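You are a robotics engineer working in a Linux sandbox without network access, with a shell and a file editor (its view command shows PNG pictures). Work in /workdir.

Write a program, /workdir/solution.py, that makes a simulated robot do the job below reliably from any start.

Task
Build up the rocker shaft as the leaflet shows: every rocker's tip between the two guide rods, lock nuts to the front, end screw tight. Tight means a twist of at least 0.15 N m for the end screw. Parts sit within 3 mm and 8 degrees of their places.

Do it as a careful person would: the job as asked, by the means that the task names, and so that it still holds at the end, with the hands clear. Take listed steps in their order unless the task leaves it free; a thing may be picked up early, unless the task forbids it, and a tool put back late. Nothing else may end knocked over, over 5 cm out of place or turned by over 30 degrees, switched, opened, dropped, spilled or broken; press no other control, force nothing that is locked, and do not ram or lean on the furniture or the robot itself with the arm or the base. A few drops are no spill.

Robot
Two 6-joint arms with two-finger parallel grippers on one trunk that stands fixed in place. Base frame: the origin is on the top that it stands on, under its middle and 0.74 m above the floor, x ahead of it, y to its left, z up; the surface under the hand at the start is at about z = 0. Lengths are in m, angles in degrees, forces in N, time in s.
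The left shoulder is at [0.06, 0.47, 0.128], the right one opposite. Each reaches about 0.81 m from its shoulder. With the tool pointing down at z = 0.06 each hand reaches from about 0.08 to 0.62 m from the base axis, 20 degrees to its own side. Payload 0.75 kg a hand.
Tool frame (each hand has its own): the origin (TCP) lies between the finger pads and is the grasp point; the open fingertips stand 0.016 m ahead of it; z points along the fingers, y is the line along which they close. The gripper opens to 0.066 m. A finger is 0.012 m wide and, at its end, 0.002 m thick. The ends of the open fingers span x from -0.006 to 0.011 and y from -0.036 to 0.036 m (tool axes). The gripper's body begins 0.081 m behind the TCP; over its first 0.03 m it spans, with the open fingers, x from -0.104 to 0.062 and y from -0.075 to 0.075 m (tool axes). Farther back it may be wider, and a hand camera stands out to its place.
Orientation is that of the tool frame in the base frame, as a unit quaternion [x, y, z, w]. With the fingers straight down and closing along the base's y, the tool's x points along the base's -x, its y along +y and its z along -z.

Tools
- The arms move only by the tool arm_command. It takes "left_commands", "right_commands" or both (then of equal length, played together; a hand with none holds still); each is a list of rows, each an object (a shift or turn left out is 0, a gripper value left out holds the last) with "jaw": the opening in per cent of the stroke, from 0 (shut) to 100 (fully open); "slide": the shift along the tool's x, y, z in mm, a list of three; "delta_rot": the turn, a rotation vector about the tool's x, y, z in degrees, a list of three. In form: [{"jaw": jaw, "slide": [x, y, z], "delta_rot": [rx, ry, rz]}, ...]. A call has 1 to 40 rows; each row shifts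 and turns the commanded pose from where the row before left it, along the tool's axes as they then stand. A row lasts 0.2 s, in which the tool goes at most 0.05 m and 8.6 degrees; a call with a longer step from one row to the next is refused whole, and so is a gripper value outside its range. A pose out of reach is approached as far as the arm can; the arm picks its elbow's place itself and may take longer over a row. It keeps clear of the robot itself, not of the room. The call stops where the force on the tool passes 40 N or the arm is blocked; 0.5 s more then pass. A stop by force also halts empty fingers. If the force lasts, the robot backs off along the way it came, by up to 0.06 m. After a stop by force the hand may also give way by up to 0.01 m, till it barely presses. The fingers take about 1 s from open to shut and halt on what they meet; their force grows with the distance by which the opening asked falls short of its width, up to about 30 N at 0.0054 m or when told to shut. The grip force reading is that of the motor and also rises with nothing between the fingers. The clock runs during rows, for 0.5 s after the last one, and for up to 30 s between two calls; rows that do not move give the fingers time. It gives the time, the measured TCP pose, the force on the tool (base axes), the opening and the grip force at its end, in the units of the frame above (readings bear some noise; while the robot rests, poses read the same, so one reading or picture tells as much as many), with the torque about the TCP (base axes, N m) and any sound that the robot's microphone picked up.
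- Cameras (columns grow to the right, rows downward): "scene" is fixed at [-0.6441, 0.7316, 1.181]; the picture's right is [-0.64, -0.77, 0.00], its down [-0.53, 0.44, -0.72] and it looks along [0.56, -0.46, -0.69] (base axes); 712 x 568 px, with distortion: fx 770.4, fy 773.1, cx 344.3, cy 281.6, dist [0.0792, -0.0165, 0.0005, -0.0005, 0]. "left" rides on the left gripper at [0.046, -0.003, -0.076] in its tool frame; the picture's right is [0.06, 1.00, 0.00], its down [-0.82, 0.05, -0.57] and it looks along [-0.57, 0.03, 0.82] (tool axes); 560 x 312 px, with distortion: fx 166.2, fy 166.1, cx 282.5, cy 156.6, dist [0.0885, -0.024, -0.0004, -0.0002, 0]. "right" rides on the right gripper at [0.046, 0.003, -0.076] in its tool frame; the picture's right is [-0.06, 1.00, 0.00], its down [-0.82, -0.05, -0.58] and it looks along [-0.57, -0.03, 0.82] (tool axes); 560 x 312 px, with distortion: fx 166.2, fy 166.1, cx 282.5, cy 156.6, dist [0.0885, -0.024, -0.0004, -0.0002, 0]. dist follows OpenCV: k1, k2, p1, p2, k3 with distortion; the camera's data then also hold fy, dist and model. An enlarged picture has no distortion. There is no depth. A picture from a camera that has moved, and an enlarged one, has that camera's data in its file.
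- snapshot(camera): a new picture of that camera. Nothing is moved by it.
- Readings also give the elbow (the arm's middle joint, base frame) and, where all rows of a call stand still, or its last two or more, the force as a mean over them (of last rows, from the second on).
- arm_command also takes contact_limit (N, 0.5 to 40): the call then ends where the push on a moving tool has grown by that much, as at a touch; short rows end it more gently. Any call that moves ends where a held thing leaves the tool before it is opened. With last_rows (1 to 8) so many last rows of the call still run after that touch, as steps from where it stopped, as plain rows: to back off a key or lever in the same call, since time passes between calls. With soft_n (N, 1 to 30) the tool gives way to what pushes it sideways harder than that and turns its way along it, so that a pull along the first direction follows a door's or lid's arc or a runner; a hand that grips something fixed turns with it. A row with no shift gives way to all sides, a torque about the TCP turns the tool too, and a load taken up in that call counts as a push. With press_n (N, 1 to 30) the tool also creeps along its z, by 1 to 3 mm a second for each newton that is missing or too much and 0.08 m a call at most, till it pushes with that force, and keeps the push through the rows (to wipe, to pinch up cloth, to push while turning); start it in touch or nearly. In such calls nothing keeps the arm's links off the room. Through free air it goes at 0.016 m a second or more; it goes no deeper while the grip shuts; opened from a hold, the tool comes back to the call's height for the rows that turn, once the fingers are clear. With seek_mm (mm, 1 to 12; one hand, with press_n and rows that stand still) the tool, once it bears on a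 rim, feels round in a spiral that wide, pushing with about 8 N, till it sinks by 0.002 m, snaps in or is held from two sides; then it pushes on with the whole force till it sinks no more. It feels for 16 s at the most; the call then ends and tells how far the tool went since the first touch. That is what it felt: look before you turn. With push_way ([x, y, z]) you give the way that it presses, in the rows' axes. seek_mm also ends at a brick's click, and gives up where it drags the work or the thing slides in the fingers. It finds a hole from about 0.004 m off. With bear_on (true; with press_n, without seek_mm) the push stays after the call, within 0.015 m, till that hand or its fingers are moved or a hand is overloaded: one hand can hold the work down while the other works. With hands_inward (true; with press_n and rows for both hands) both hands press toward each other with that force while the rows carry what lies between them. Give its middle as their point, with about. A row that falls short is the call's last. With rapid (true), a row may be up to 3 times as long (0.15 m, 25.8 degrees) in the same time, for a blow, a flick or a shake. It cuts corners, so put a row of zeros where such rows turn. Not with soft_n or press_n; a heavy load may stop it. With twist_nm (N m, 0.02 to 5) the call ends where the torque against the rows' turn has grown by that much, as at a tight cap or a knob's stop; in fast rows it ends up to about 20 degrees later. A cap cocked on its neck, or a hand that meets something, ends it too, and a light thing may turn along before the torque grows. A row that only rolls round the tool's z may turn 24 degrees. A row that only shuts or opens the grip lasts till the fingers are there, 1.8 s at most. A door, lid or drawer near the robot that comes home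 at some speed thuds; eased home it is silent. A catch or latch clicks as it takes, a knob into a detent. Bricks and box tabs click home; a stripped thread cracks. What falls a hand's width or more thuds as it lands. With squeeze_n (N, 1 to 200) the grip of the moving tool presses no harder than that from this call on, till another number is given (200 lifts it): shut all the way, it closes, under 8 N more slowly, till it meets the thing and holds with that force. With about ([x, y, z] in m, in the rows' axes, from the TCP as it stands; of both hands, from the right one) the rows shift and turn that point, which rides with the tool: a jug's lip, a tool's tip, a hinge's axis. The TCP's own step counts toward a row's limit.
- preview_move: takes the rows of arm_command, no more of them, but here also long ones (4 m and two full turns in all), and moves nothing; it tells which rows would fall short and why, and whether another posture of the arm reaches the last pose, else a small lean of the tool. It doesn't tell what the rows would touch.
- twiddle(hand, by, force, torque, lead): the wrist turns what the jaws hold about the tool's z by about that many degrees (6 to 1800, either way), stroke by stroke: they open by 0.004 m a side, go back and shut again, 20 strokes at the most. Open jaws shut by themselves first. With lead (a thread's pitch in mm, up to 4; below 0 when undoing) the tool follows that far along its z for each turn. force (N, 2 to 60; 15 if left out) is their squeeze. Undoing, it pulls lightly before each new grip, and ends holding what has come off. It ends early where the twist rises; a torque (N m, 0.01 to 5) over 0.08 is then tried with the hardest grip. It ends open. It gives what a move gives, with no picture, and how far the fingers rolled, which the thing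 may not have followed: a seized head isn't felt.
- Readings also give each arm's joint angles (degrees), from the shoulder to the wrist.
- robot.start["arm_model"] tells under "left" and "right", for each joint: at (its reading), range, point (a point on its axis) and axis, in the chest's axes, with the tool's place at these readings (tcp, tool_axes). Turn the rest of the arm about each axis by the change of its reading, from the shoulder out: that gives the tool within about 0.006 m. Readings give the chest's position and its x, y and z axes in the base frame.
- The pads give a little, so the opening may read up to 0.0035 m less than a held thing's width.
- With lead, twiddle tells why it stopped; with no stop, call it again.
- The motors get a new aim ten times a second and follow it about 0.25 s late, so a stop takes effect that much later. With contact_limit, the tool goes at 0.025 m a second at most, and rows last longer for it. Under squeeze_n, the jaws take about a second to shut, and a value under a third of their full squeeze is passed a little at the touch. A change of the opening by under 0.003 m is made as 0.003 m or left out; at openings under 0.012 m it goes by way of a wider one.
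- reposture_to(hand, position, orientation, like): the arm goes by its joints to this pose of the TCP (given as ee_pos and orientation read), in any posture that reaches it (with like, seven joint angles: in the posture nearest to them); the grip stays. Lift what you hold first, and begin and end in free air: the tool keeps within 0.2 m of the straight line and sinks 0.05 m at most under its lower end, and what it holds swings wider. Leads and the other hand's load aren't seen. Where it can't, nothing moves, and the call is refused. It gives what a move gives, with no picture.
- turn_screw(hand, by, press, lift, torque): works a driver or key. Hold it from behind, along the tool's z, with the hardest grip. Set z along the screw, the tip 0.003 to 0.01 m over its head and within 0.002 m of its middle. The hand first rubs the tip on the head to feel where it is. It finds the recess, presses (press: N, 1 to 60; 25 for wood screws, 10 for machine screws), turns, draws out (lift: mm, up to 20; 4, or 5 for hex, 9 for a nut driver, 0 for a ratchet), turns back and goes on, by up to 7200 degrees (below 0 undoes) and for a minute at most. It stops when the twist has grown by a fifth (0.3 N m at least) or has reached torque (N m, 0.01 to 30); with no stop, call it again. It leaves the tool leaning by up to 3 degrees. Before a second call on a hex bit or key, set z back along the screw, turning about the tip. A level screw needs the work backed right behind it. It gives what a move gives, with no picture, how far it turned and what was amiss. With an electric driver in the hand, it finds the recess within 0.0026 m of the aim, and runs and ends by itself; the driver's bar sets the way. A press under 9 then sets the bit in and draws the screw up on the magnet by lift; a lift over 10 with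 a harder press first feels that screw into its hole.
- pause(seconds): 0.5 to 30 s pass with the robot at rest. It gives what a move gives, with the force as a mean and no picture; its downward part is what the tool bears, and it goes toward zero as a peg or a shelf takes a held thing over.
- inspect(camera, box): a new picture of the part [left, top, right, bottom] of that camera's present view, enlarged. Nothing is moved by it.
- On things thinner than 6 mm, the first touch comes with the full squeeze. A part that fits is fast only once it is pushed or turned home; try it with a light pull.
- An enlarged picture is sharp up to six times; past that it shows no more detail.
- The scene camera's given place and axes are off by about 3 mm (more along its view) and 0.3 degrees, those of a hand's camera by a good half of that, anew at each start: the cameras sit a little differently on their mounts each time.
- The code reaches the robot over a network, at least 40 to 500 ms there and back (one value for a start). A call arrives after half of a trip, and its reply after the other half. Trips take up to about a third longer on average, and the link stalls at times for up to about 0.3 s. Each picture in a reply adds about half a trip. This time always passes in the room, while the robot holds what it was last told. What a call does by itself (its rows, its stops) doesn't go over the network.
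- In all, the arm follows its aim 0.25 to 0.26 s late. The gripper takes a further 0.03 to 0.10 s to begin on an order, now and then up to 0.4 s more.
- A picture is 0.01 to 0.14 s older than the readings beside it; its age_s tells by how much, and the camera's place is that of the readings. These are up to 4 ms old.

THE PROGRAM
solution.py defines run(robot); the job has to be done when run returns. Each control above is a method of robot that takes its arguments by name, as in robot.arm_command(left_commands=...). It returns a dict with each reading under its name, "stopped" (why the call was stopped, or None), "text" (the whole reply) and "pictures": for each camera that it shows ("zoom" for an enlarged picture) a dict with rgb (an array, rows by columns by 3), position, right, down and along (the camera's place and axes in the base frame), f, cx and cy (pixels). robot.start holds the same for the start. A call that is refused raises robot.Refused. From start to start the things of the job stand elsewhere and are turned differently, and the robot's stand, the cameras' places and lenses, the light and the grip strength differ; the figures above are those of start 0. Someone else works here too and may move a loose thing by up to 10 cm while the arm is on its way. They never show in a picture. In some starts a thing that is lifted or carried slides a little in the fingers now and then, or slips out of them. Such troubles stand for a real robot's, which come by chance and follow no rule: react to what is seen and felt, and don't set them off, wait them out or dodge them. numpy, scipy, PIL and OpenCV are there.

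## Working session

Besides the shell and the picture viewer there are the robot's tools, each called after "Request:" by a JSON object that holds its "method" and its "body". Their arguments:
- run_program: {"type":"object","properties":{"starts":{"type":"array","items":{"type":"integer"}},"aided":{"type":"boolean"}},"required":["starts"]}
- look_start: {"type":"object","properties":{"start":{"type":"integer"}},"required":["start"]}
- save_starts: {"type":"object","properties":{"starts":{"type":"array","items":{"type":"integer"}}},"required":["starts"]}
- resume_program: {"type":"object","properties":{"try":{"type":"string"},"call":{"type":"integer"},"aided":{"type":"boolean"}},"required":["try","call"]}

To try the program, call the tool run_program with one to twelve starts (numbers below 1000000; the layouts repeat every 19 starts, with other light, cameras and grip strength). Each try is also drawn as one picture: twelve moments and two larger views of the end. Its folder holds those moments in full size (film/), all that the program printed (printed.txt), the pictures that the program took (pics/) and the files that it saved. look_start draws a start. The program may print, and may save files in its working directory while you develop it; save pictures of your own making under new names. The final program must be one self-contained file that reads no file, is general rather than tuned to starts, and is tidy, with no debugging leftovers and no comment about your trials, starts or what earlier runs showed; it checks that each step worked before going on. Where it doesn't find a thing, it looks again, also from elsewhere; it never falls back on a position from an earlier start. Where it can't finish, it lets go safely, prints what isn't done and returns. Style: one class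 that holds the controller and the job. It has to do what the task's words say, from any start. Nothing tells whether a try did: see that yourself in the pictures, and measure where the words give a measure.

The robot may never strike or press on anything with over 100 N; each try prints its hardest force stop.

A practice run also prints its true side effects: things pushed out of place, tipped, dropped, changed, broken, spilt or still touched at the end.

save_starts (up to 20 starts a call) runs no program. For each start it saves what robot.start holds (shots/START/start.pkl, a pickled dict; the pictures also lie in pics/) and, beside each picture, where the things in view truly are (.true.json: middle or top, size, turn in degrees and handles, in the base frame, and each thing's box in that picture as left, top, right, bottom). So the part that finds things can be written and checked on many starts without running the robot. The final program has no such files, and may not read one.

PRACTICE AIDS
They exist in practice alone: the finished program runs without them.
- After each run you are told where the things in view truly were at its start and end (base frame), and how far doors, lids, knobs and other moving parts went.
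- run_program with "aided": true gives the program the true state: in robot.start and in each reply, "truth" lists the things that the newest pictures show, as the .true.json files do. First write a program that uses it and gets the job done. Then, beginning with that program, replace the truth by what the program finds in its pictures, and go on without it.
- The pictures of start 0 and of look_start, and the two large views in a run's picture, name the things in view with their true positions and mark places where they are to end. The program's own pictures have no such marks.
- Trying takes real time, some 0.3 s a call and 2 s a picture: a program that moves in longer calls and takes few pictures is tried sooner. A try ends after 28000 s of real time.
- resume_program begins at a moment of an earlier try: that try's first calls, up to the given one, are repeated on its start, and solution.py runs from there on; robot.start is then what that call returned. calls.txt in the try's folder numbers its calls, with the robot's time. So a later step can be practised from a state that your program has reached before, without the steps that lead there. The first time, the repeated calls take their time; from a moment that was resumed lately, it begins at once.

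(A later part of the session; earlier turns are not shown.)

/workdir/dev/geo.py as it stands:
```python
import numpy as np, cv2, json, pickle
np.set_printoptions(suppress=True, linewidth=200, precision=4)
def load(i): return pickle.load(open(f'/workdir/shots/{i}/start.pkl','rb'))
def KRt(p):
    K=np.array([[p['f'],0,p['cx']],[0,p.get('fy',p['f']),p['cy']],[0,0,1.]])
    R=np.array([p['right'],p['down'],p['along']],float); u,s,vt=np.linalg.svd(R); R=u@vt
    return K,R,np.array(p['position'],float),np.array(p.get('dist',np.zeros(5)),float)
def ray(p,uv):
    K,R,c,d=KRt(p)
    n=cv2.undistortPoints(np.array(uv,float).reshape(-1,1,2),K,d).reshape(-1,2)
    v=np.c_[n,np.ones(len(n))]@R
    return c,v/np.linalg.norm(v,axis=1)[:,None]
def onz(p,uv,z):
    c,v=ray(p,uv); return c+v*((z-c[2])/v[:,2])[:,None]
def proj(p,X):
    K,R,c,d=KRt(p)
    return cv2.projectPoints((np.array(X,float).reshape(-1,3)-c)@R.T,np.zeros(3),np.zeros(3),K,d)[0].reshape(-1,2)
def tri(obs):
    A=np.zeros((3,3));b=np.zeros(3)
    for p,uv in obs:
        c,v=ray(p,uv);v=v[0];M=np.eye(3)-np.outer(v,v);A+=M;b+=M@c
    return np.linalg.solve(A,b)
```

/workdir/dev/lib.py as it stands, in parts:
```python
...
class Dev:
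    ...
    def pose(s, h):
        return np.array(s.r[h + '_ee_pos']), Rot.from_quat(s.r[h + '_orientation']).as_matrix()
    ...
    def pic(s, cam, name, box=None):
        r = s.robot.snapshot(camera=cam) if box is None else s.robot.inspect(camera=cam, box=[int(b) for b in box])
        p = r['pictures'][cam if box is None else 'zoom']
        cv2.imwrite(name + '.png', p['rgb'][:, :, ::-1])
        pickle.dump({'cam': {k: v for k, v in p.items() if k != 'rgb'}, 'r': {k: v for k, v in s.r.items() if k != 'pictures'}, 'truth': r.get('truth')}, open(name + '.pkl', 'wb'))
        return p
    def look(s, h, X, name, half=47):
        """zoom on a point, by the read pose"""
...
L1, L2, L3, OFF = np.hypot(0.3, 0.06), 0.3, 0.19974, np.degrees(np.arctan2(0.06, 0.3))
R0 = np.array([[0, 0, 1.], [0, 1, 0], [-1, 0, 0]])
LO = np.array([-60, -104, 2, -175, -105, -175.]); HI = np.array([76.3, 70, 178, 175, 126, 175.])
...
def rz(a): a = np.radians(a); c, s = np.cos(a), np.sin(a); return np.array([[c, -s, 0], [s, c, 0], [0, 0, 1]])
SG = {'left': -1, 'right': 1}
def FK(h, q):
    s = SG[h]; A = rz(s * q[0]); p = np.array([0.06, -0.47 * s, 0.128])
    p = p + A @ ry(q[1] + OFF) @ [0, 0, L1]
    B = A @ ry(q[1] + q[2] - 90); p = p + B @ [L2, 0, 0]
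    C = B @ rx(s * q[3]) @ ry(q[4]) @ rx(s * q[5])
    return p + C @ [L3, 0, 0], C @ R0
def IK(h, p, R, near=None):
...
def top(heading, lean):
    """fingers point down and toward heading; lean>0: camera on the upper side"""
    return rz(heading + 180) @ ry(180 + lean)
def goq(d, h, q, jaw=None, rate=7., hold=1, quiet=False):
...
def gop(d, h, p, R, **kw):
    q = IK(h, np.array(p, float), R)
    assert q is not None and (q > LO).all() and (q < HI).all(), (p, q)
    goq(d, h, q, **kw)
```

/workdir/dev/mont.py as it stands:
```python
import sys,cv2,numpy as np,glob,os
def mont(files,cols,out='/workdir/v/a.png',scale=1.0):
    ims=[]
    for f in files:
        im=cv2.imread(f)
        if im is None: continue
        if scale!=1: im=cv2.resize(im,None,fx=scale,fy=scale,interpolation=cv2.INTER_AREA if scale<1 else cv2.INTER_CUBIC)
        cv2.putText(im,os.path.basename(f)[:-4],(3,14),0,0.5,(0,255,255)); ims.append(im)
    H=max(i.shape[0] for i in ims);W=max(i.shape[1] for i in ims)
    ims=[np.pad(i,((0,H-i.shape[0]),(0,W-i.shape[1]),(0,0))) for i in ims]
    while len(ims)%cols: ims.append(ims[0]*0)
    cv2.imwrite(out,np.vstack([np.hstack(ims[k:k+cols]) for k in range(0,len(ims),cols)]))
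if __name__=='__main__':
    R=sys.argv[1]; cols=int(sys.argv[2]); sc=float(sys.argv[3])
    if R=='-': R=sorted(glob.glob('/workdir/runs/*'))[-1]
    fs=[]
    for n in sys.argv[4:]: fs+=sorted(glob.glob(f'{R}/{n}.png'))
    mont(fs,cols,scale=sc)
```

View /workdir/v/a.png

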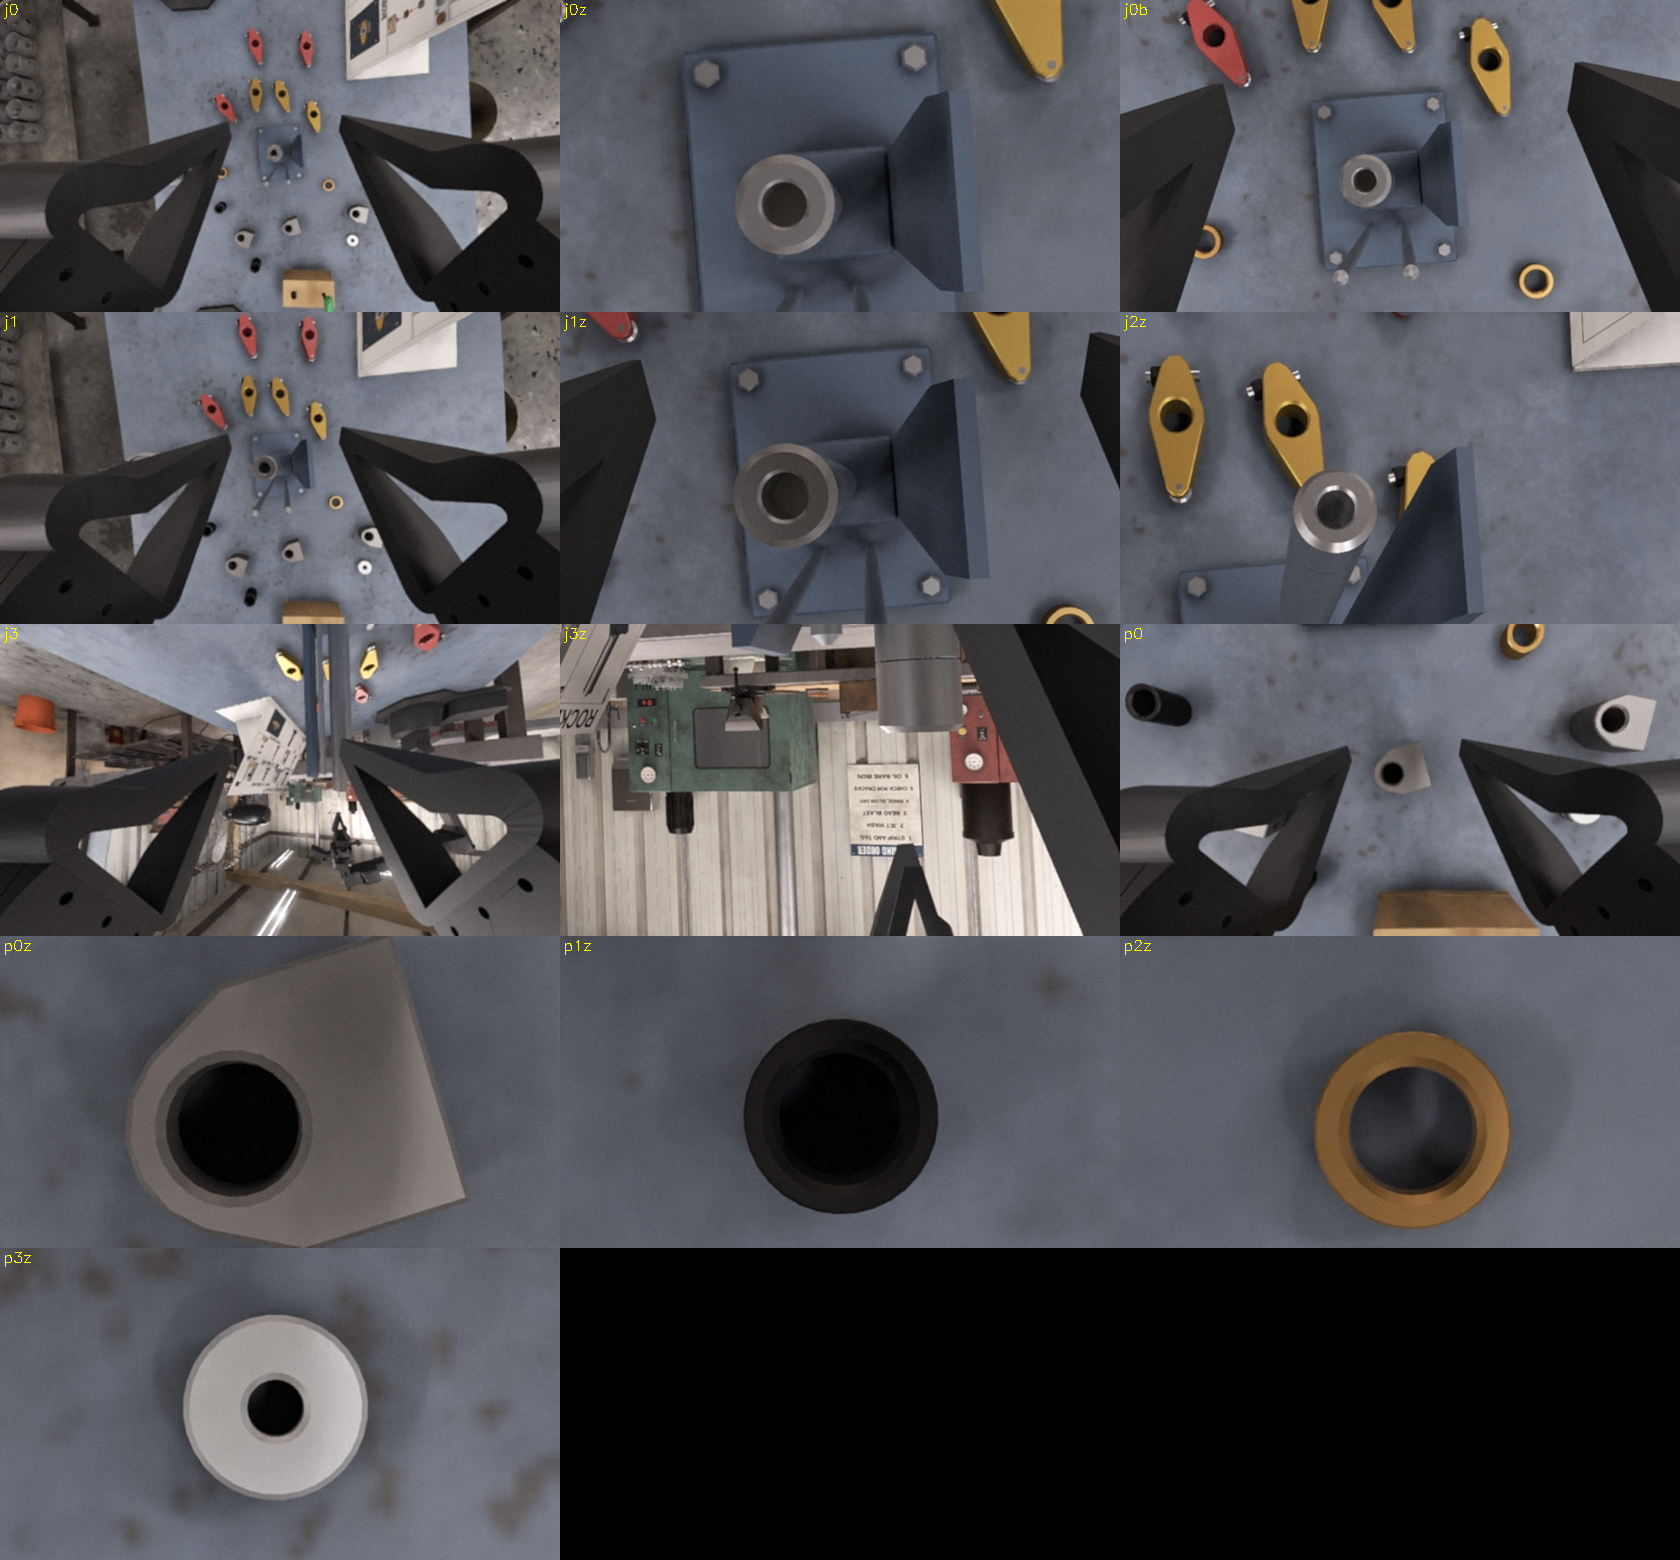

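```bash
cd /workdir; python3 dev/mont.py - 2 1 g0 s1
```

```text
(no output)
```

View /workdir/v/a.png

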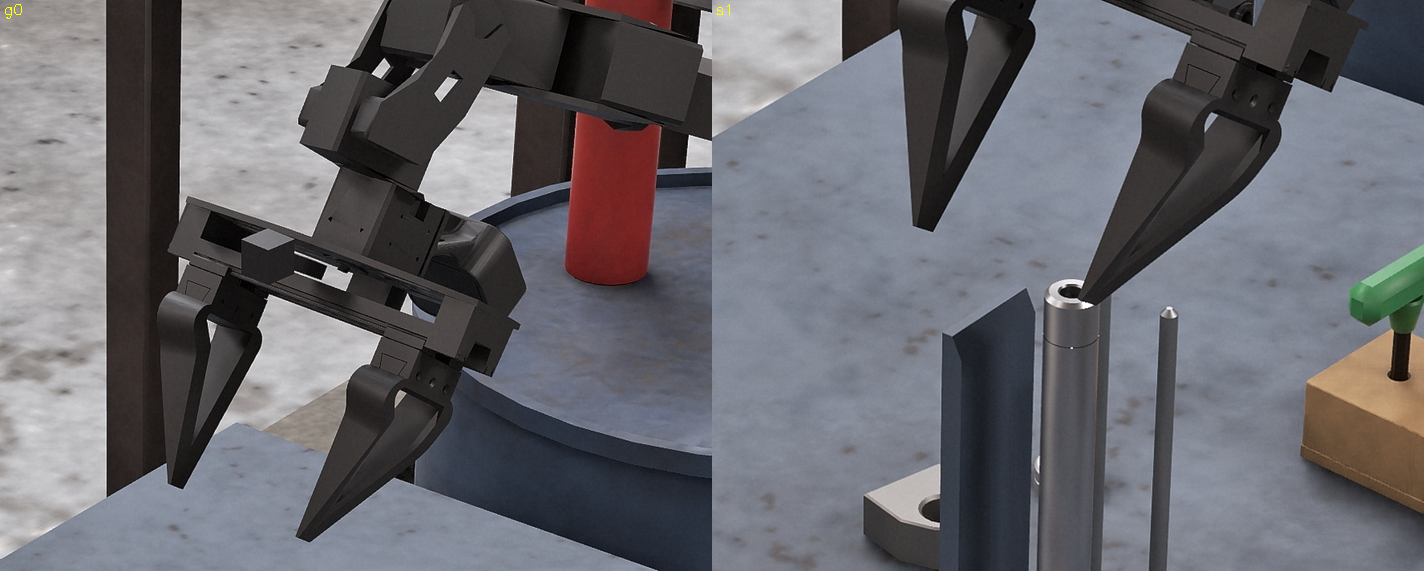

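```bash
cd /workdir; cat > dev/p1.py <<'EOF'
def run(robot):
    d = Dev(robot)
    sc = robot.start['pictures']['scene']
    def scene(X, name, half=60):
        v = np.array([sc['right'], sc['down'], sc['along']]) @ (np.array(X) - sc['position'])
        u, w = sc['cx'] + sc['f'] * v[0] / v[2], sc['cy'] + sc['f'] * v[1] / v[2]
        d.pic('scene', name, [u - half, w - half * .8, u + half, w + half * .8])
    def note(name):
        pickle.dump(d.cmd, open(name + '.cmd', 'wb'))
    S = np.array([0.267, 0, 0.258])
    rng = np.random.default_rng(1)
    h = 'left'
    gop(d, h, [0.2, 0.2, 0.3], top(-90, 33))
    for k, (x, y, z) in enumerate([(0.2, 0.155, 0.008), (0.211, 0.269, 0.008)]):
        gop(d, h, [x, y, 0.09], top(-90, 30)); d.look(h, [x, y, z], f'r{k}z', 80)
        gop(d, h, [x - 0.04, y + 0.02, 0.09], top(-90, 30)); d.look(h, [x, y, z], f'r{k}y', 80)
    for h, s in (('left', 1), ('right', -1)):
        n = 0
        while n < 22:
            hi = n >= 14
            p = np.array([rng.uniform(0.12, 0.3), s * rng.uniform(0.0, 0.15), rng.uniform(0.32, 0.36)]) if hi else np.array([rng.uniform(0.03, 0.27), s * rng.uniform(0.15, 0.24), rng.uniform(0.1, 0.22)])
            R = top(-s * rng.uniform(80, 150), rng.uniform(15, 36))
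            q = IK(h, p, R)
            if q is None or (q < LO + 1).any() or (q > HI - 1).any(): continue
            if n == 14: gop(d, h, [0.2, 0.2 * s, 0.34], top(-90 * s, 33))
            q0 = IK(h, *d.cmd[h])
            if abs(q[5] - q0[5]) > 200: continue
            goq(d, h, q); d.pic(h, f'c{h[0]}{n:02d}'); note(f'c{h[0]}{n:02d}')
            if hi and n % 2: d.look(h, S - [0, 0, 0.03], f'z{h[0]}{n:02d}', 70)
            n += 1
        if h == 'left':
            gop(d, h, [0.2, 0.25, 0.34], top(-90, 33))
            gop(d, 'right', [0.2, -0.2, 0.3], top(90, 33))
    h = 'right'
    gop(d, h, [0.2, -0.2, 0.34], top(90, 33))
    gop(d, h, [0.257, -0.327, 0.13], top(60, 20)); d.look(h, [0.257, -0.327, 0.04], 'sz', 47); d.pic(h, 's')
    gop(d, h, [0.25, -0.2, 0.3], top(90, 33))
    gop(d, h, [0.25, -0.15, 0.25], top(-100, -45)); d.pic(h, 'j3'); d.look(h, S - [0, 0, 0.015], 'j3z', 50)
    gop(d, 'left', [0.267, 0.15, 0.27], top(100, -35)); d.look('left', S - [0, 0, 0.015], 'j4z', 50)
    d.look('left', d.pose(h)[0] - d.pose(h)[1][:, 2] * 0.07, 'g1', 90)
    print('\n' * 1500)
EOF
cat dev/lib.py dev/p1.py > solution.py
```

```text
(no output)
```

Request:
{"method": "run_program", "body": {"starts": [7], "aided": true}}

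```text
start 7: the program ran to its end; ended at 198 s after 120 calls; force stops 0; side effects: none; picture: runs/008_start7/film.png
truly, at the start (base frame, m): thrust collar middle [0.097, -0.033, 0.005], turned -120.0 degrees; exhaust rocker middle [0.124, 0.127, 0.008], turned -63.0 degrees; shaft pedestal middle [0.143, -0.201, 0.01], turned -114.0 degrees; intake rocker middle [0.2, 0.155, 0.008], turned -93.0 degrees; spacer sleeve middle [0.088, -0.121, 0.01], turned -106.0 degrees; intake rocker middle [0.267, 0.147, 0.008], turned -75.0 degrees; shaft pedestal middle [0.264, -0.183, 0.01], turned -77.0 degrees; exhaust rocker middle [0.211, 0.269, 0.008], turned -80.0 degrees; spacer sleeve middle [0.167, -0.272, 0.01], turned -98.0 degrees; exhaust rocker middle [0.334, 0.253, 0.008], turned -87.0 degrees; shaft pedestal middle [0.431, -0.16, 0.01], turned -104.0 degrees; intake rocker middle [0.342, 0.09, 0.008], turned -79.0 degrees; thrust collar middle [0.368, -0.086, 0.005], turned -73.0 degrees; shaft end cap middle [0.415, -0.227, 0.006], turned -56.0 degrees; end screw middle [0.257, -0.327, 0.031], turned -95.0 degrees; hex key middle [0.327, -0.332, 0.048], turned -95.0 degrees
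truly, at the end (base frame, m): thrust collar middle [0.097, -0.033, 0.005], turned -120.0 degrees; exhaust rocker middle [0.124, 0.127, 0.008], turned -63.0 degrees; shaft pedestal middle [0.143, -0.201, 0.01], turned -114.0 degrees; intake rocker middle [0.2, 0.155, 0.008], turned -93.0 degrees; spacer sleeve middle [0.088, -0.121, 0.01], turned -106.0 degrees; intake rocker middle [0.267, 0.147, 0.008], turned -75.0 degrees; shaft pedestal middle [0.264, -0.183, 0.01], turned -77.0 degrees; exhaust rocker middle [0.211, 0.269, 0.008], turned -80.0 degrees; spacer sleeve middle [0.167, -0.272, 0.01], turned -98.0 degrees; exhaust rocker middle [0.334, 0.253, 0.008], turned -87.0 degrees; shaft pedestal middle [0.431, -0.16, 0.01], turned -104.0 degrees; intake rocker middle [0.342, 0.09, 0.008], turned -79.0 degrees; thrust collar middle [0.368, -0.086, 0.005], turned -73.0 degrees; shaft end cap middle [0.415, -0.227, 0.006], turned -56.0 degrees; end screw middle [0.257, -0.327, 0.031], turned -95.0 degrees; hex key middle [0.327, -0.332, 0.048], turned -95.0 degrees
5  0.1 -7. ] err_deg=[-1.4 -0.2  0.3] F=[-6.6, -12.6, -11.0] w=0.0659 g=0.1 q=[63.9, 14.0, 0.0, 55.7, 5.5, 93.8, 161.5]  
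goq t=174.5 right p=[ 0.2004 -0.1972  0.3372] err_mm=[ 0.4  2.8 -2.8] err_deg=[-0.9 -0.4 -0.2] F=[2.9, 6.6, 6.4] w=0.0659 g=0.0 q=[50.1, -24.8, 0.0, 99.1, 20.0, 80.3, 141.2]  
goq t=177.8 right p=[ 0.2577 -0.326   0.1305] err_mm=[0.7 1.  0.5] err_deg=[-0.2 -0.1  0.4] F=[4.6, 3.7, 3.0] w=0.0659 g=0.0 q=[27.5, -30.0, 0.0, 139.4, 13.0, 54.3, 140.9]  
goq t=181.9 right p=[ 0.2512 -0.2037  0.2929] err_mm=[ 1.2 -3.7 -7.1] err_deg=[-0.9  0.3 -0.7] F=[-4.7, -5.0, -6.1] w=0.0659 g=0.0 q=[40.0, -20.5, 0.0, 104.3, 24.8, 75.5, 128.8]  
goq t=189.1 right p=[ 0.2534 -0.151   0.2466] err_mm=[ 3.4 -1.  -3.4] err_deg=[-1.  -0.1 -0.6] F=[6.2, 4.7, 4.2] w=0.0659 g=0.1 q=[47.5, -20.6, 0.0, 118.2, 29.9, 47.0, -45.7]  
goq t=197.0 left p=[0.2677 0.1524 0.273 ] err_mm=[0.7 2.4 3. ] err_deg=[-0.4 -0.2  0.4] F=[0.7, 0.6, 2.8] w=0.0659 g=0.1 q=[47.5, -15.7, 0.0, 105.2, 20.5, 61.0, -37.4]
```

```bash
cd /workdir; R=$(ls -d runs/* | tail -1); echo $R; python3 dev/mont.py - 3 1 r0z r0y r1z sz s j3z j4z g1 zl15 cl00 cl05 cr03
```

```text
runs/008_start7
```

View /workdir/v/a.png

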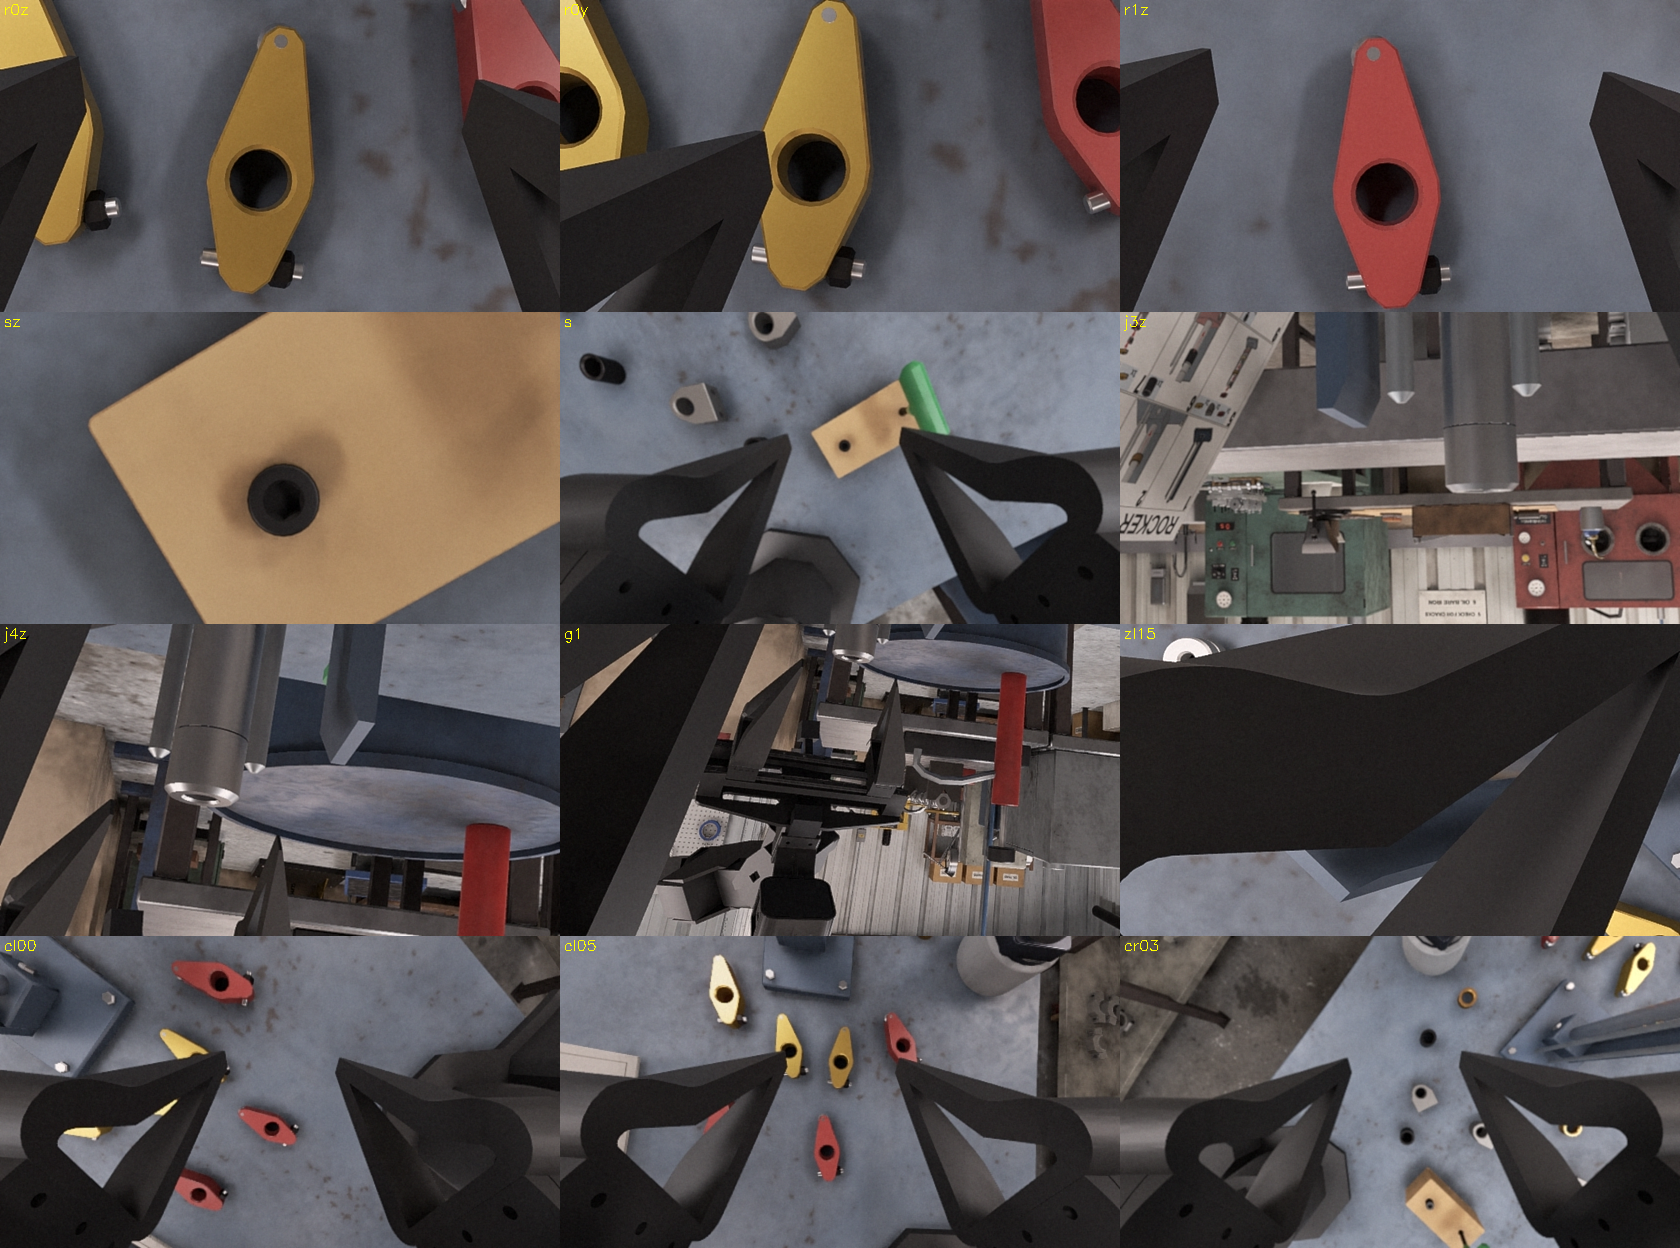

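```bash
cd /workdir; cat >> dev/geo.py <<'EOF'
def pic(run,name):
    import glob
    R=glob.glob(f'/workdir/runs/{run:03d}_*')[0]
    d=pickle.load(open(f'{R}/{name}.pkl','rb')); p=d['cam']; p['rgb']=cv2.imread(f'{R}/{name}.png')[:,:,::-1].copy(); p['r']=d.get('r'); p['truth']=d.get('truth')
    return p
def rect(p,c,yaw,ext,res):
    a=np.radians(yaw);u=np.array([np.cos(a),np.sin(a),0]);v=np.array([-u[1],u[0],0])
    xs=np.arange(ext[0],ext[1],res);ys=np.arange(ext[3],ext[2],-res)
    X,Y=np.meshgrid(xs,ys)
    uv=proj(p,np.array(c)+X.reshape(-1,1)*u+Y.reshape(-1,1)*v).reshape(*X.shape,2).astype(np.float32)
    return cv2.remap(p['rgb'][:,:,::-1].copy(),uv[...,0],uv[...,1],cv2.INTER_CUBIC)
EOF
python3 - <<'EOF'
import sys; sys.path.insert(0,'dev')
from geo import *
def grid(im,ext,res):
    im=cv2.convertScaleAbs(im,alpha=1.4)
    for x in range(-50,55,5):
        u=int(round((x/1000-ext[0])/res)); cv2.line(im,(u,0),(u,12),(0,255,0)); cv2.putText(im,str(x),(u-8,24),0,0.35,(0,255,0))
        for y in range(-25,30,5):
            v=int(round((ext[3]-y/1000)/res)); cv2.circle(im,(u,v),1,(0,255,0),-1)
            if x==-50: cv2.putText(im,str(y),(0,v+4),0,0.35,(0,255,0))
    return im
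out=[]
p=pic(8,'r0z'); c=onz(p,(260.5,180),0.0148)[0]; t=onz(p,(281,41),0.016)[0]; c[2]=0.016; yaw=np.degrees(np.arctan2(*(t-c)[1::-1])); print(c,yaw,np.linalg.norm(t-c))
ext=(-0.038,0.052,-0.025,0.025); out.append(grid(rect(p,c,yaw,ext,0.0001),ext,0.0001))
p=pic(7,'p0z'); c=onz(p,(234,187),0.02)[0]; a,b=onz(p,[(466,261),(390,2)],0.02); yaw=np.degrees(np.arctan2(*(a-b)[1::-1])); print(c,yaw,np.linalg.norm(a-b))
ext=(-0.025,0.025,-0.02,0.03); out.append(grid(rect(p,c,yaw,ext,0.0001),ext,0.0001))
o2=[]
for n,uv,z in(('p1z',(281,180),0.02),('p2z',(292,193),0.01),('p3z',(275,159),0.011)):
    p=pic(7,n); c=onz(p,uv,z)[0]; ext=(-0.0175,0.0175,-0.0175,0.0175); o2.append(grid(rect(p,c,0,ext,0.0001),ext,0.0001)[:350,:350])
p=pic(8,'sz'); c=onz(p,(283,187),0.044)[0]; o2.append(grid(rect(p,c,0,ext,0.0001),ext,0.0001)[:350,:350])
cv2.imwrite('v/a.png',np.vstack([np.hstack([out[0][:500,:900],out[1][:500,:500]]),np.hstack(o2)]))
EOF
```

```text
[0.2063 0.161  0.016 ] -95.17057326867032 0.039820603068199324
[ 0.2588 -0.187   0.02  ] -75.74029045504372 0.035549927606099506
```

View /workdir/v/a.png

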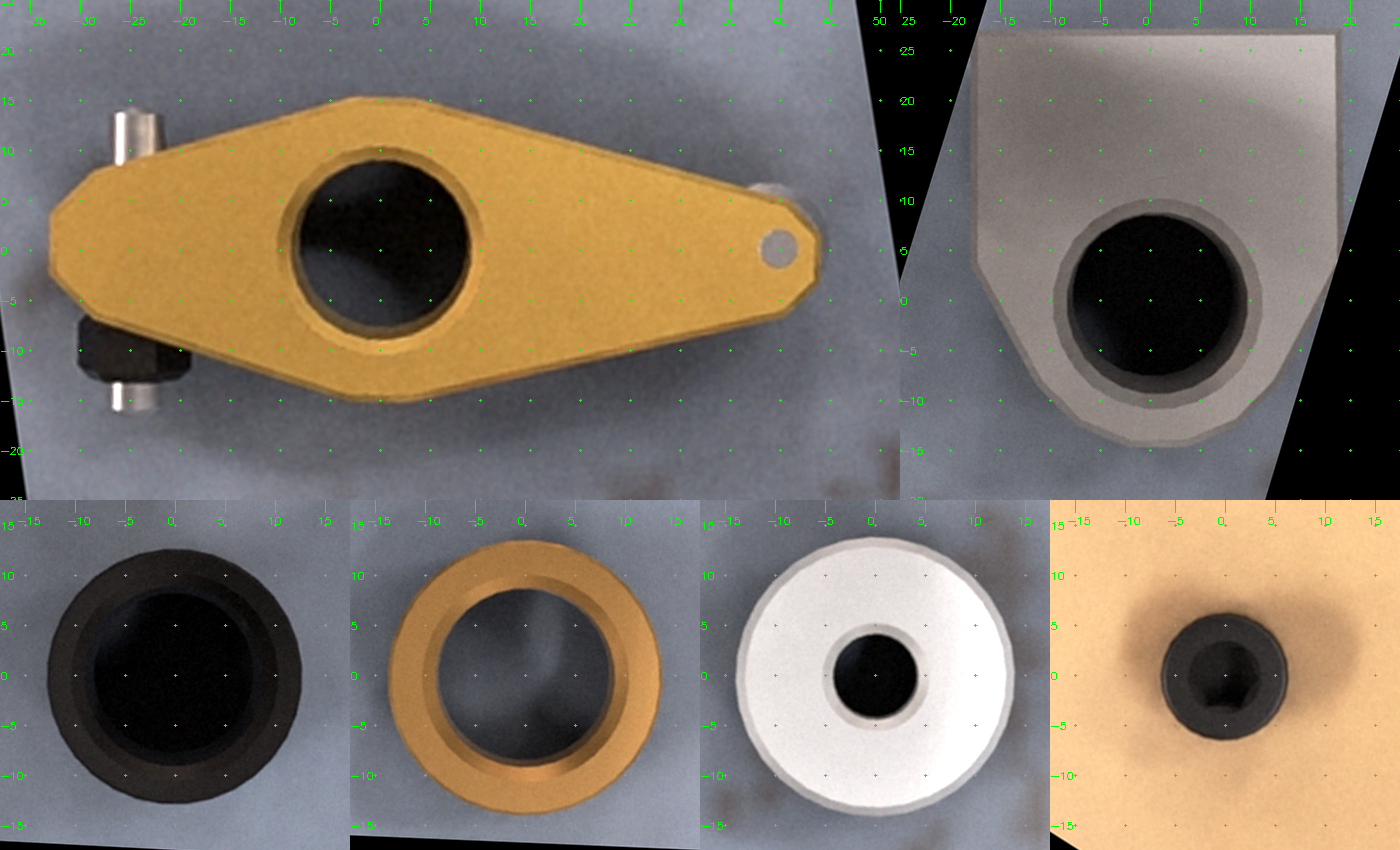

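```bash
cd /workdir
cat > dev/ba1.py <<'EOF'
import sys; sys.path.insert(0,'dev')
from geo import *
from scipy.optimize import least_squares
from scipy.spatial.transform import Rotation as Rot
names='jx jy H bx0 bx1 by0 by1 hb rx ry hr fo fi fy hf px0 px1 py0 py1 hp'.split()
x0=dict(jx=.267,jy=0,H=.258,bx0=-.044,bx1=.044,by0=-.06,by1=.06,hb=.016,rx=.01,ry=-.04,hr=.24,fo=.035,fi=.031,fy=.02,hf=.24,px0=-.054,px1=.054,py0=-.07,py1=.07,hp=.012)
def pts(v):
    g=type('g',(),v)
    P={'S':(0,0,g.H),'b01':(g.bx0,g.by1,g.hb),'b11':(g.bx1,g.by1,g.hb),'b00':(g.bx0,g.by0,g.hb),'b10':(g.bx1,g.by0,g.hb),
     'r0':(-g.rx,g.ry,g.hr),'r1':(g.rx,g.ry,g.hr),'fo1':(g.fo,g.fy,g.hf),'fo0':(g.fo,-g.fy,g.hf),'fi1':(g.fi,g.fy,g.hf),'fi0':(g.fi,-g.fy,g.hf),
     'p01':(g.px0,g.py1,g.hp),'p11':(g.px1,g.py1,g.hp),'p00':(g.px0,g.py0,g.hp),'p10':(g.px1,g.py0,g.hp)}
    P={k:np.array(p)+[g.jx,g.jy,0] for k,p in P.items()}
    P['c1']=np.array([.368,-.086,.01]);P['c0']=np.array([.097,-.033,.01])
    return P
z=json.load(open('runs/003_start7/pics/011_zoom.json'))
O=[(pic(7,'j0z'),(560,0),dict(b01=(707,74),b11=(914,57),S=(786,204),fo1=(969,89),fo0=(984,290),fi1=(948,93),fi0=(962,291),p01=(683,53),p11=(935,33))),
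(pic(7,'j0b'),(1120,0),dict(b01=(1325,112),b11=(1433,104),b00=(1336,257),b10=(1444,249),S=(1365,181),r0=(1341,277),r1=(1411,272),fo1=(1462,121),fo0=(1470,226),p01=(1312,101),p11=(1443,92),p00=(1325,270),c1=(1536,281))),
(pic(7,'j1z'),(560,312),dict(b01=(749,379),b11=(914,365),b00=(768,599),b10=(931,585),S=(786,496),fo1=(975,377),fo0=(989,577),fi1=(954,379),fi0=(969,578))),
(pic(7,'j2z'),(1120,312),dict(S=(1335,509),b01=(1197,586),fo1=(1473,447),fo0=(1483,613))),
(pic(8,'j3z'),(1120,312),dict(r1=(1402,403),r0=(1527,396),S=(1482,492))),
(pic(8,'j4z'),(0,624),dict(r0=(159,758),r1=(254,774),S=(201,798),fo1=(374,723),fi1=(357,720),fo0=(342,764),fi0=(327,757))),
(pic(7,'s1'),(712,0),dict(S=(1072,292),r0=(1170,307),fo1=(942,335),fo0=(1026,288))),
(z,(712,0),dict(b11=(933,441),b01=(1055,503),b00=(1176,402),r0=(1125,71),p11=(909,448),p00=(1198,406),c0=(1313,502)))]
def res(x,show=False):
    v=dict(zip(names,x));P=pts(v);out=[]
    for i,(p,off,ob) in enumerate(O):
        j=min(i,6);e=x[len(names)+6*j:][:6];q=dict(p);R=Rot.from_rotvec(e[:3]).as_matrix()
        for k in('right','down','along'):q[k]=R@np.array(p[k])
        q['position']=np.array(p['position'])+e[3:]
        r=proj(q,[P[k] for k in ob])-(np.array(list(ob.values()))-off)
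        if show: print(np.degrees(e[:3]).round(1),(e[3:]*1000).round(1),np.abs(r).max().round(1))
        out+=list(r.ravel()); out+=list(e[:3]/(0.005 if i>5 else 0.05))+list(e[3:]/(0.003 if i>5 else 0.006))
    out.append((v['hp']-0.012)/0.002)
    return np.array(out)
s=least_squares(res,np.r_[[x0[k] for k in names],np.zeros(42)],x_scale=1e-3,loss='soft_l1')
res(s.x,True);print({k:round(float(v*1000),1) for k,v in zip(names,s.x)})
EOF
python3 dev/ba1.py
```

```text
[ 2.6 -0.6 -1.6] [-6.4  1.4  1.9] 1.2
[ 2.6 -0.6 -1.4] [-6.5  1.3  2.1] 0.9
[ 2.4 -0.8 -1.5] [-6.6  1.6  1. ] 1.1
[ 2.5 -0.6 -1.7] [-5.4  1.9  0.6] 1.6
[ 0.5 -1.4 -1.7] [-2.2  1.4  3.5] 0.2
[-2.2  4.1  2. ] [-0.4  5.1 -2.7] 3.5
[ 0.   0.6 -0.1] [-1.   0.1 -0.2] 9.1
[ 0.   0.6 -0.1] [-1.   0.1 -0.2] 1.0
{'jx': 252.9, 'jy': 2.3, 'H': 254.2, 'bx0': -45.7, 'bx1': 41.9, 'by0': -58.0, 'by1': 59.4, 'hb': 12.7, 'rx': 13.4, 'ry': -35.7, 'hr': 236.9, 'fo': 36.8, 'fi': 32.6, 'fy': 20.0, 'hf': 233.3, 'px0': -55.6, 'px1': 51.4, 'py0': -68.0, 'py1': 69.5, 'hp': 9.2}
```

```bash
cd /workdir; cat > dev/ef.py <<'EOF'
import sys; sys.path.insert(0,'/workdir/dev')
from geo import *
from lib import FK,IK,rx,ry,rz,L1,L2,L3,OFF,R0,SG
from scipy.spatial.transform import Rotation as Rot
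from scipy.optimize import least_squares
def mirror(h): return np.array(h+[(x,-y) for x,y in h[::-1]])/1000
def circ(r,n=32): a=np.arange(n)*2*np.pi/n; return r*np.c_[np.cos(a),np.sin(a)]
ROCK=mirror([(44.5,2),(40,5.8),(4,15.3),(-3,15.3),(-28.5,7.6),(-33.4,3)])
PED=np.array([(19,27),(-19,27),(-19,4)]+[(15*np.cos(a),15*np.sin(a)) for a in np.radians(np.arange(210,331,20))]+[(19,4)])/1000
SH={'rocker':(ROCK,.016),'pedestal':(PED,.02),'sleeve':(circ(.013),.02),'collar':(circ(.014),.01),'cap':(circ(.014),.011)}
def dense(poly,step=0.002):
    P=[];T=[]
    for a,b in zip(poly,np.roll(poly,-1,0)):
        L=np.linalg.norm(b-a);n=max(1,int(round(L/step)))
        for k in range(n): P.append(a+(b-a)*(k+.5)/n);T.append((b-a)/L)
    return np.c_[P,np.zeros(len(P))],np.c_[T,np.zeros(len(P))]
def sil(poly,z0,z1,pose,c,step=0.002):
    P,T=dense(poly,step);R=rz(pose[2]);Pw=P@R.T+[pose[0],pose[1],0];Tw=T@R.T
    m=np.c_[Tw[:,1],-Tw[:,0],np.zeros(len(P))]
    P[:,2]=np.where(np.sum(m*(c-Pw),1)>0,z0+0.0005,z1-0.0005)
    return P,T
class View:
    def __init__(s,p):
        s.p=p;s.K,R,s.c0,s.d=KRt(p);s.R0=R.T;s.R=s.R0.copy();s.c=s.c0.copy()
        s.im=np.sqrt(cv2.GaussianBlur(p['rgb'].astype(np.float32),(0,0),0.6)+8)
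    def proj(s,X,R=None,c=None):
        v=(X-(s.c if c is None else c))@(s.R if R is None else R);z=np.maximum(v[:,2],1e-3);x=v[:,0]/z;y=v[:,1]/z
        r=np.minimum(x*x+y*y,3.2);k1,k2,p1,p2,_=s.d;g=1+k1*r+k2*r*r
        return np.c_[s.K[0,0]*(x*g+2*p1*x*y+p2*(r+2*x*x))+s.K[0,2],s.K[1,1]*(y*g+p1*(r+2*y*y)+2*p2*x*y)+s.K[1,2]]
    def edges(s,P,T,reach,mask=None):
        uv=s.proj(P);t=s.proj(P+1e-4*T)-uv;t/=np.linalg.norm(t,axis=1)[:,None]+1e-12;n=np.c_[t[:,1],-t[:,0]]
        o=np.arange(-reach-1,reach+1.01,0.5);G=(uv[:,None]+o[None,:,None]*n[:,None]).astype(np.float32)
        v=cv2.remap(s.im,G[...,0],G[...,1],cv2.INTER_LINEAR,borderMode=cv2.BORDER_REPLICATE)
        g=np.linalg.norm(v[:,2:]-v[:,:-2],axis=2);o=o[1:-1]
        k=np.argmax((g*np.exp(-.5*(o/reach)**2))[:,1:-1],1)+1;i=np.arange(len(k))
        a,b,c=g[i,k-1],g[i,k],g[i,k+1];off=o[k]+0.5*np.clip(0.5*(a-c)/np.minimum(a-2*b+c,-1e-6),-1,1)
        H,W=s.im.shape[:2];ok=(uv[:,0]>3)&(uv[:,0]<W-4)&(uv[:,1]>3)&(uv[:,1]<H-4)&(b>0.15)
        if mask is not None: ok&=mask[np.clip(uv[:,1].astype(int),0,H-1),np.clip(uv[:,0].astype(int),0,W-1)]==0
        return uv+off[:,None]*n,n,ok*np.minimum(b,1.0)
def fmask(p):
    m=np.zeros((312,560),np.uint8)
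    cv2.fillPoly(m,[np.array([(0,150),(70,150),(228,113),(238,135),(170,312),(0,312)]),np.array([(560,135),(480,135),(336,108),(333,135),(405,312),(560,312)])],1)
    return m
def parts_of(i):
    out=[]
    for t in json.load(open('/workdir/dev/truth.json'))[str(i)]:
        k=t['name'].split()[-1]
        if k not in SH: continue
        off={'rocker':(0.006,-0.001),'pedestal':(0,0.006)}.get(k,(0,0));c=np.array(t['centre'])-rz(t['yaw'])@[*off,0]
        out.append([k,np.array([c[0],c[1],t['yaw']])])
    return out
EOF
cat > dev/cal1.py <<'EOF'
from ef import *
parts=parts_of(7)
J=np.array([0.253,0.002,0.]);plate=np.array([(.0514,.0695),(-.0556,.0695),(-.0556,-.068),(.0514,-.068)])
def model(v):
    Ps=[];Ts=[]
    for k,pose in parts+[['plate',J]]:
        poly,h=SH.get(k,(plate,0.01));P,T=sil(poly,0,h,pose,v.c,0.003);R=rz(pose[2]);Ps.append(P@R.T+[pose[0],pose[1],0]);Ts.append(T@R.T)
    return np.vstack(Ps),np.vstack(Ts)
out={}
for h,e0,t0 in(('l',None,None),('r',None,None)):
  for n in range(22):
    p=pic(8,f'c{h}{n:02d}');v=View(p);m=fmask(p)
    gx=cv2.Sobel(v.im,cv2.CV_32F,1,0)/8;gy=cv2.Sobel(v.im,cv2.CV_32F,0,1)/8
    G=np.minimum(np.sqrt((gx**2+gy**2).sum(2)),1.0);G=G-cv2.blur(G,(9,9));G[m>0]=0;G=cv2.GaussianBlur(G,(0,0),1.0)
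    P,T=model(v);best=None
    for a in np.arange(-6,6.1,.5):
      for b in np.arange(-6,6.1,.5):
        for c in(-3,-1.5,0,1.5,3):
            R=Rot.from_rotvec(np.radians([a,b,c])).as_matrix()@v.R0
            uv=v.proj(P[::2],R).astype(np.float32);sc=cv2.remap(G,uv[None,:,0],uv[None,:,1],cv2.INTER_LINEAR).sum()
            if best is None or sc>best[0]:best=(sc,R)
    v.R=best[1]
    for reach in(5,4,3,2,2,1.5,1.5):
        P,T=model(v);q,nn,w=v.edges(P,T,reach,m)
        f=lambda x:np.r_[w*np.sum((v.proj(P,Rot.from_rotvec(x[:3]).as_matrix()@v.R,v.c+x[3:])-q)*nn,1),(v.c+x[3:]-v.c0)/0.02]
        s=least_squares(f,np.zeros(6),loss='cauchy',f_scale=reach/4,x_scale=1e-3);v.R=Rot.from_rotvec(s.x[:3]).as_matrix()@v.R;v.c=v.c+s.x[3:]
    print(h,n,np.degrees(Rot.from_matrix(v.R@v.R0.T).as_rotvec()).round(2),((v.c-v.c0)*1000).round(1),(w>0).sum(),np.median(np.abs(s.fun[:-3][w>0])).round(2))
    out[h,n]=(v.R,v.c,v.R0,v.c0,p['r'])
pickle.dump(out,open('/workdir/dev/cal1.pkl','wb'))
EOF
cd dev; time python3 cal1.py
```

```text
l 0 [0.26 3.27 3.26] [ 3.1 -4.4  5.6] 255 0.35
l 1 [-0.14  2.91  2.93] [-0.5  0.4  2.6] 287 0.29
l 2 [-1.4   2.71  2.67] [1.7 3.3 4.4] 380 0.35
l 3 [-1.56  3.9   2.49] [4.4 9.  1.9] 282 0.31
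l 4 [0.26 3.04 2.52] [ 4.7 -3.9  5. ] 412 0.34
l 5 [-0.91  2.98  2.85] [2.9 0.8 4.3] 328 0.35
l 6 [-0.16  2.95  2.44] [1.7 0.1 3. ] 370 0.35
l 7 [-1.41  2.97  2.53] [1.9 4.4 3.6] 408 0.37
l 8 [-0.31  2.6   2.49] [-0.8 -3.3  5.7] 344 0.34
l 9 [-0.64  3.17  2.32] [-0.6  1.7  1.5] 332 0.37
l 10 [-0.65  2.85  3.14] [2.1 0.  4.3] 326 0.41
l 11 [0.84 3.08 1.72] [-0.8 -0.2  1.7] 182 0.27
l 12 [-1.21  3.48  1.58] [2.  8.1 5.4] 299 0.42
l 13 [-0.93  3.38  2.09] [2.7 4.5 5.9] 288 0.32
l 14 [-0.57  3.56  0.68] [2.4 8.9 4.5] 659 0.31
l 15 [-0.5   3.38  0.57] [3.4 8.7 6.7] 575 0.33
l 16 [-1.42  3.51  0.66] [ 2.  11.8  2.7] 784 0.34
l 17 [-0.86  6.72  1.31] [23.2  8.9 11.2] 440 0.39
l 18 [-1.39  3.13  0.9 ] [ 0.5 12.5  1.7] 589 0.33
l 19 [-0.77  3.56  0.66] [3.8 9.4 4.4] 734 0.37
l 20 [-1.33  3.02  0.35] [ 2.  12.5  3.9] 760 0.33
l 21 [-0.79  3.14  0.68] [ 3.8 10.5  5. ] 679 0.29
r 0 [-0.23 -1.04 -1.78] [-6.  11.8  4.1] 279 0.43
r 1 [-0.26 -1.65 -1.6 ] [-4.9 12.   5.5] 257 0.33
r 2 [ 1.54  1.66 -1.53] [0.6 7.9 4.7] 207 0.34
r 3 [ 1.13 -1.43 -2.15] [-6.4  6.   4.3] 370 0.31
r 4 [ 0.74 -0.79 -2.17] [2.  5.3 0.3] 300 0.38
r 5 [ 1.67  0.28 -1.63] [5.6 4.3 0.8] 238 0.4
r 6 [-0.37 -2.25 -1.44] [-5.  10.2 -1.3] 222 0.29
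r 7 [ 1.29 -0.26 -1.87] [0.8 1.8 2. ] 291 0.42
r 8 [-1.05 -1.68 -2.01] [-6.  15.   7.6] 253 0.27
r 9 [ 0.83 -0.47 -1.33] [-8.9 12.5 11.2] 338 0.32
r 10 [ 1.21 -0.48 -1.7 ] [1.5 5.1 1.8] 247 0.46
r 11 [ 2.57 -0.57 -1.6 ] [-2.1  1.8 -0.1] 379 0.42
r 12 [ 0.66 -2.17 -1.63] [-6.   7.8  0.3] 235 0.4
r 13 [ 0.03 -0.75 -1.68] [-2.   7.8  4.4] 181 0.35
r 14 [ 1.1  -1.14 -1.93] [-3.8 14.1  1.6] 477 0.35
r 15 [ 1.5  -0.64 -1.28] [-6.4 14.3  6.6] 551 0.33
r 16 [ 1.58 -0.51 -2.3 ] [-3.8  7.1  3.9] 730 0.35
r 17 [ 1.24 -1.11 -2.08] [-4.3 11.2  0.9] 570 0.36
r 18 [ 2.03 -1.06 -2.12] [-8.1  6.   3. ] 628 0.34
r 19 [ 1.94 -1.03 -2.09] [-9.2  7.5  1.5] 643 0.32
r 20 [-0.21  0.46 -1.91] [ 3.2 24.7  5.4] 403 0.32
r 21 [ 1.79 -0.84 -1.18] [-6.  11.3  4.9] 527 0.34
real	0m12.650s
user	0m12.692s
sys	0m0.108s
```

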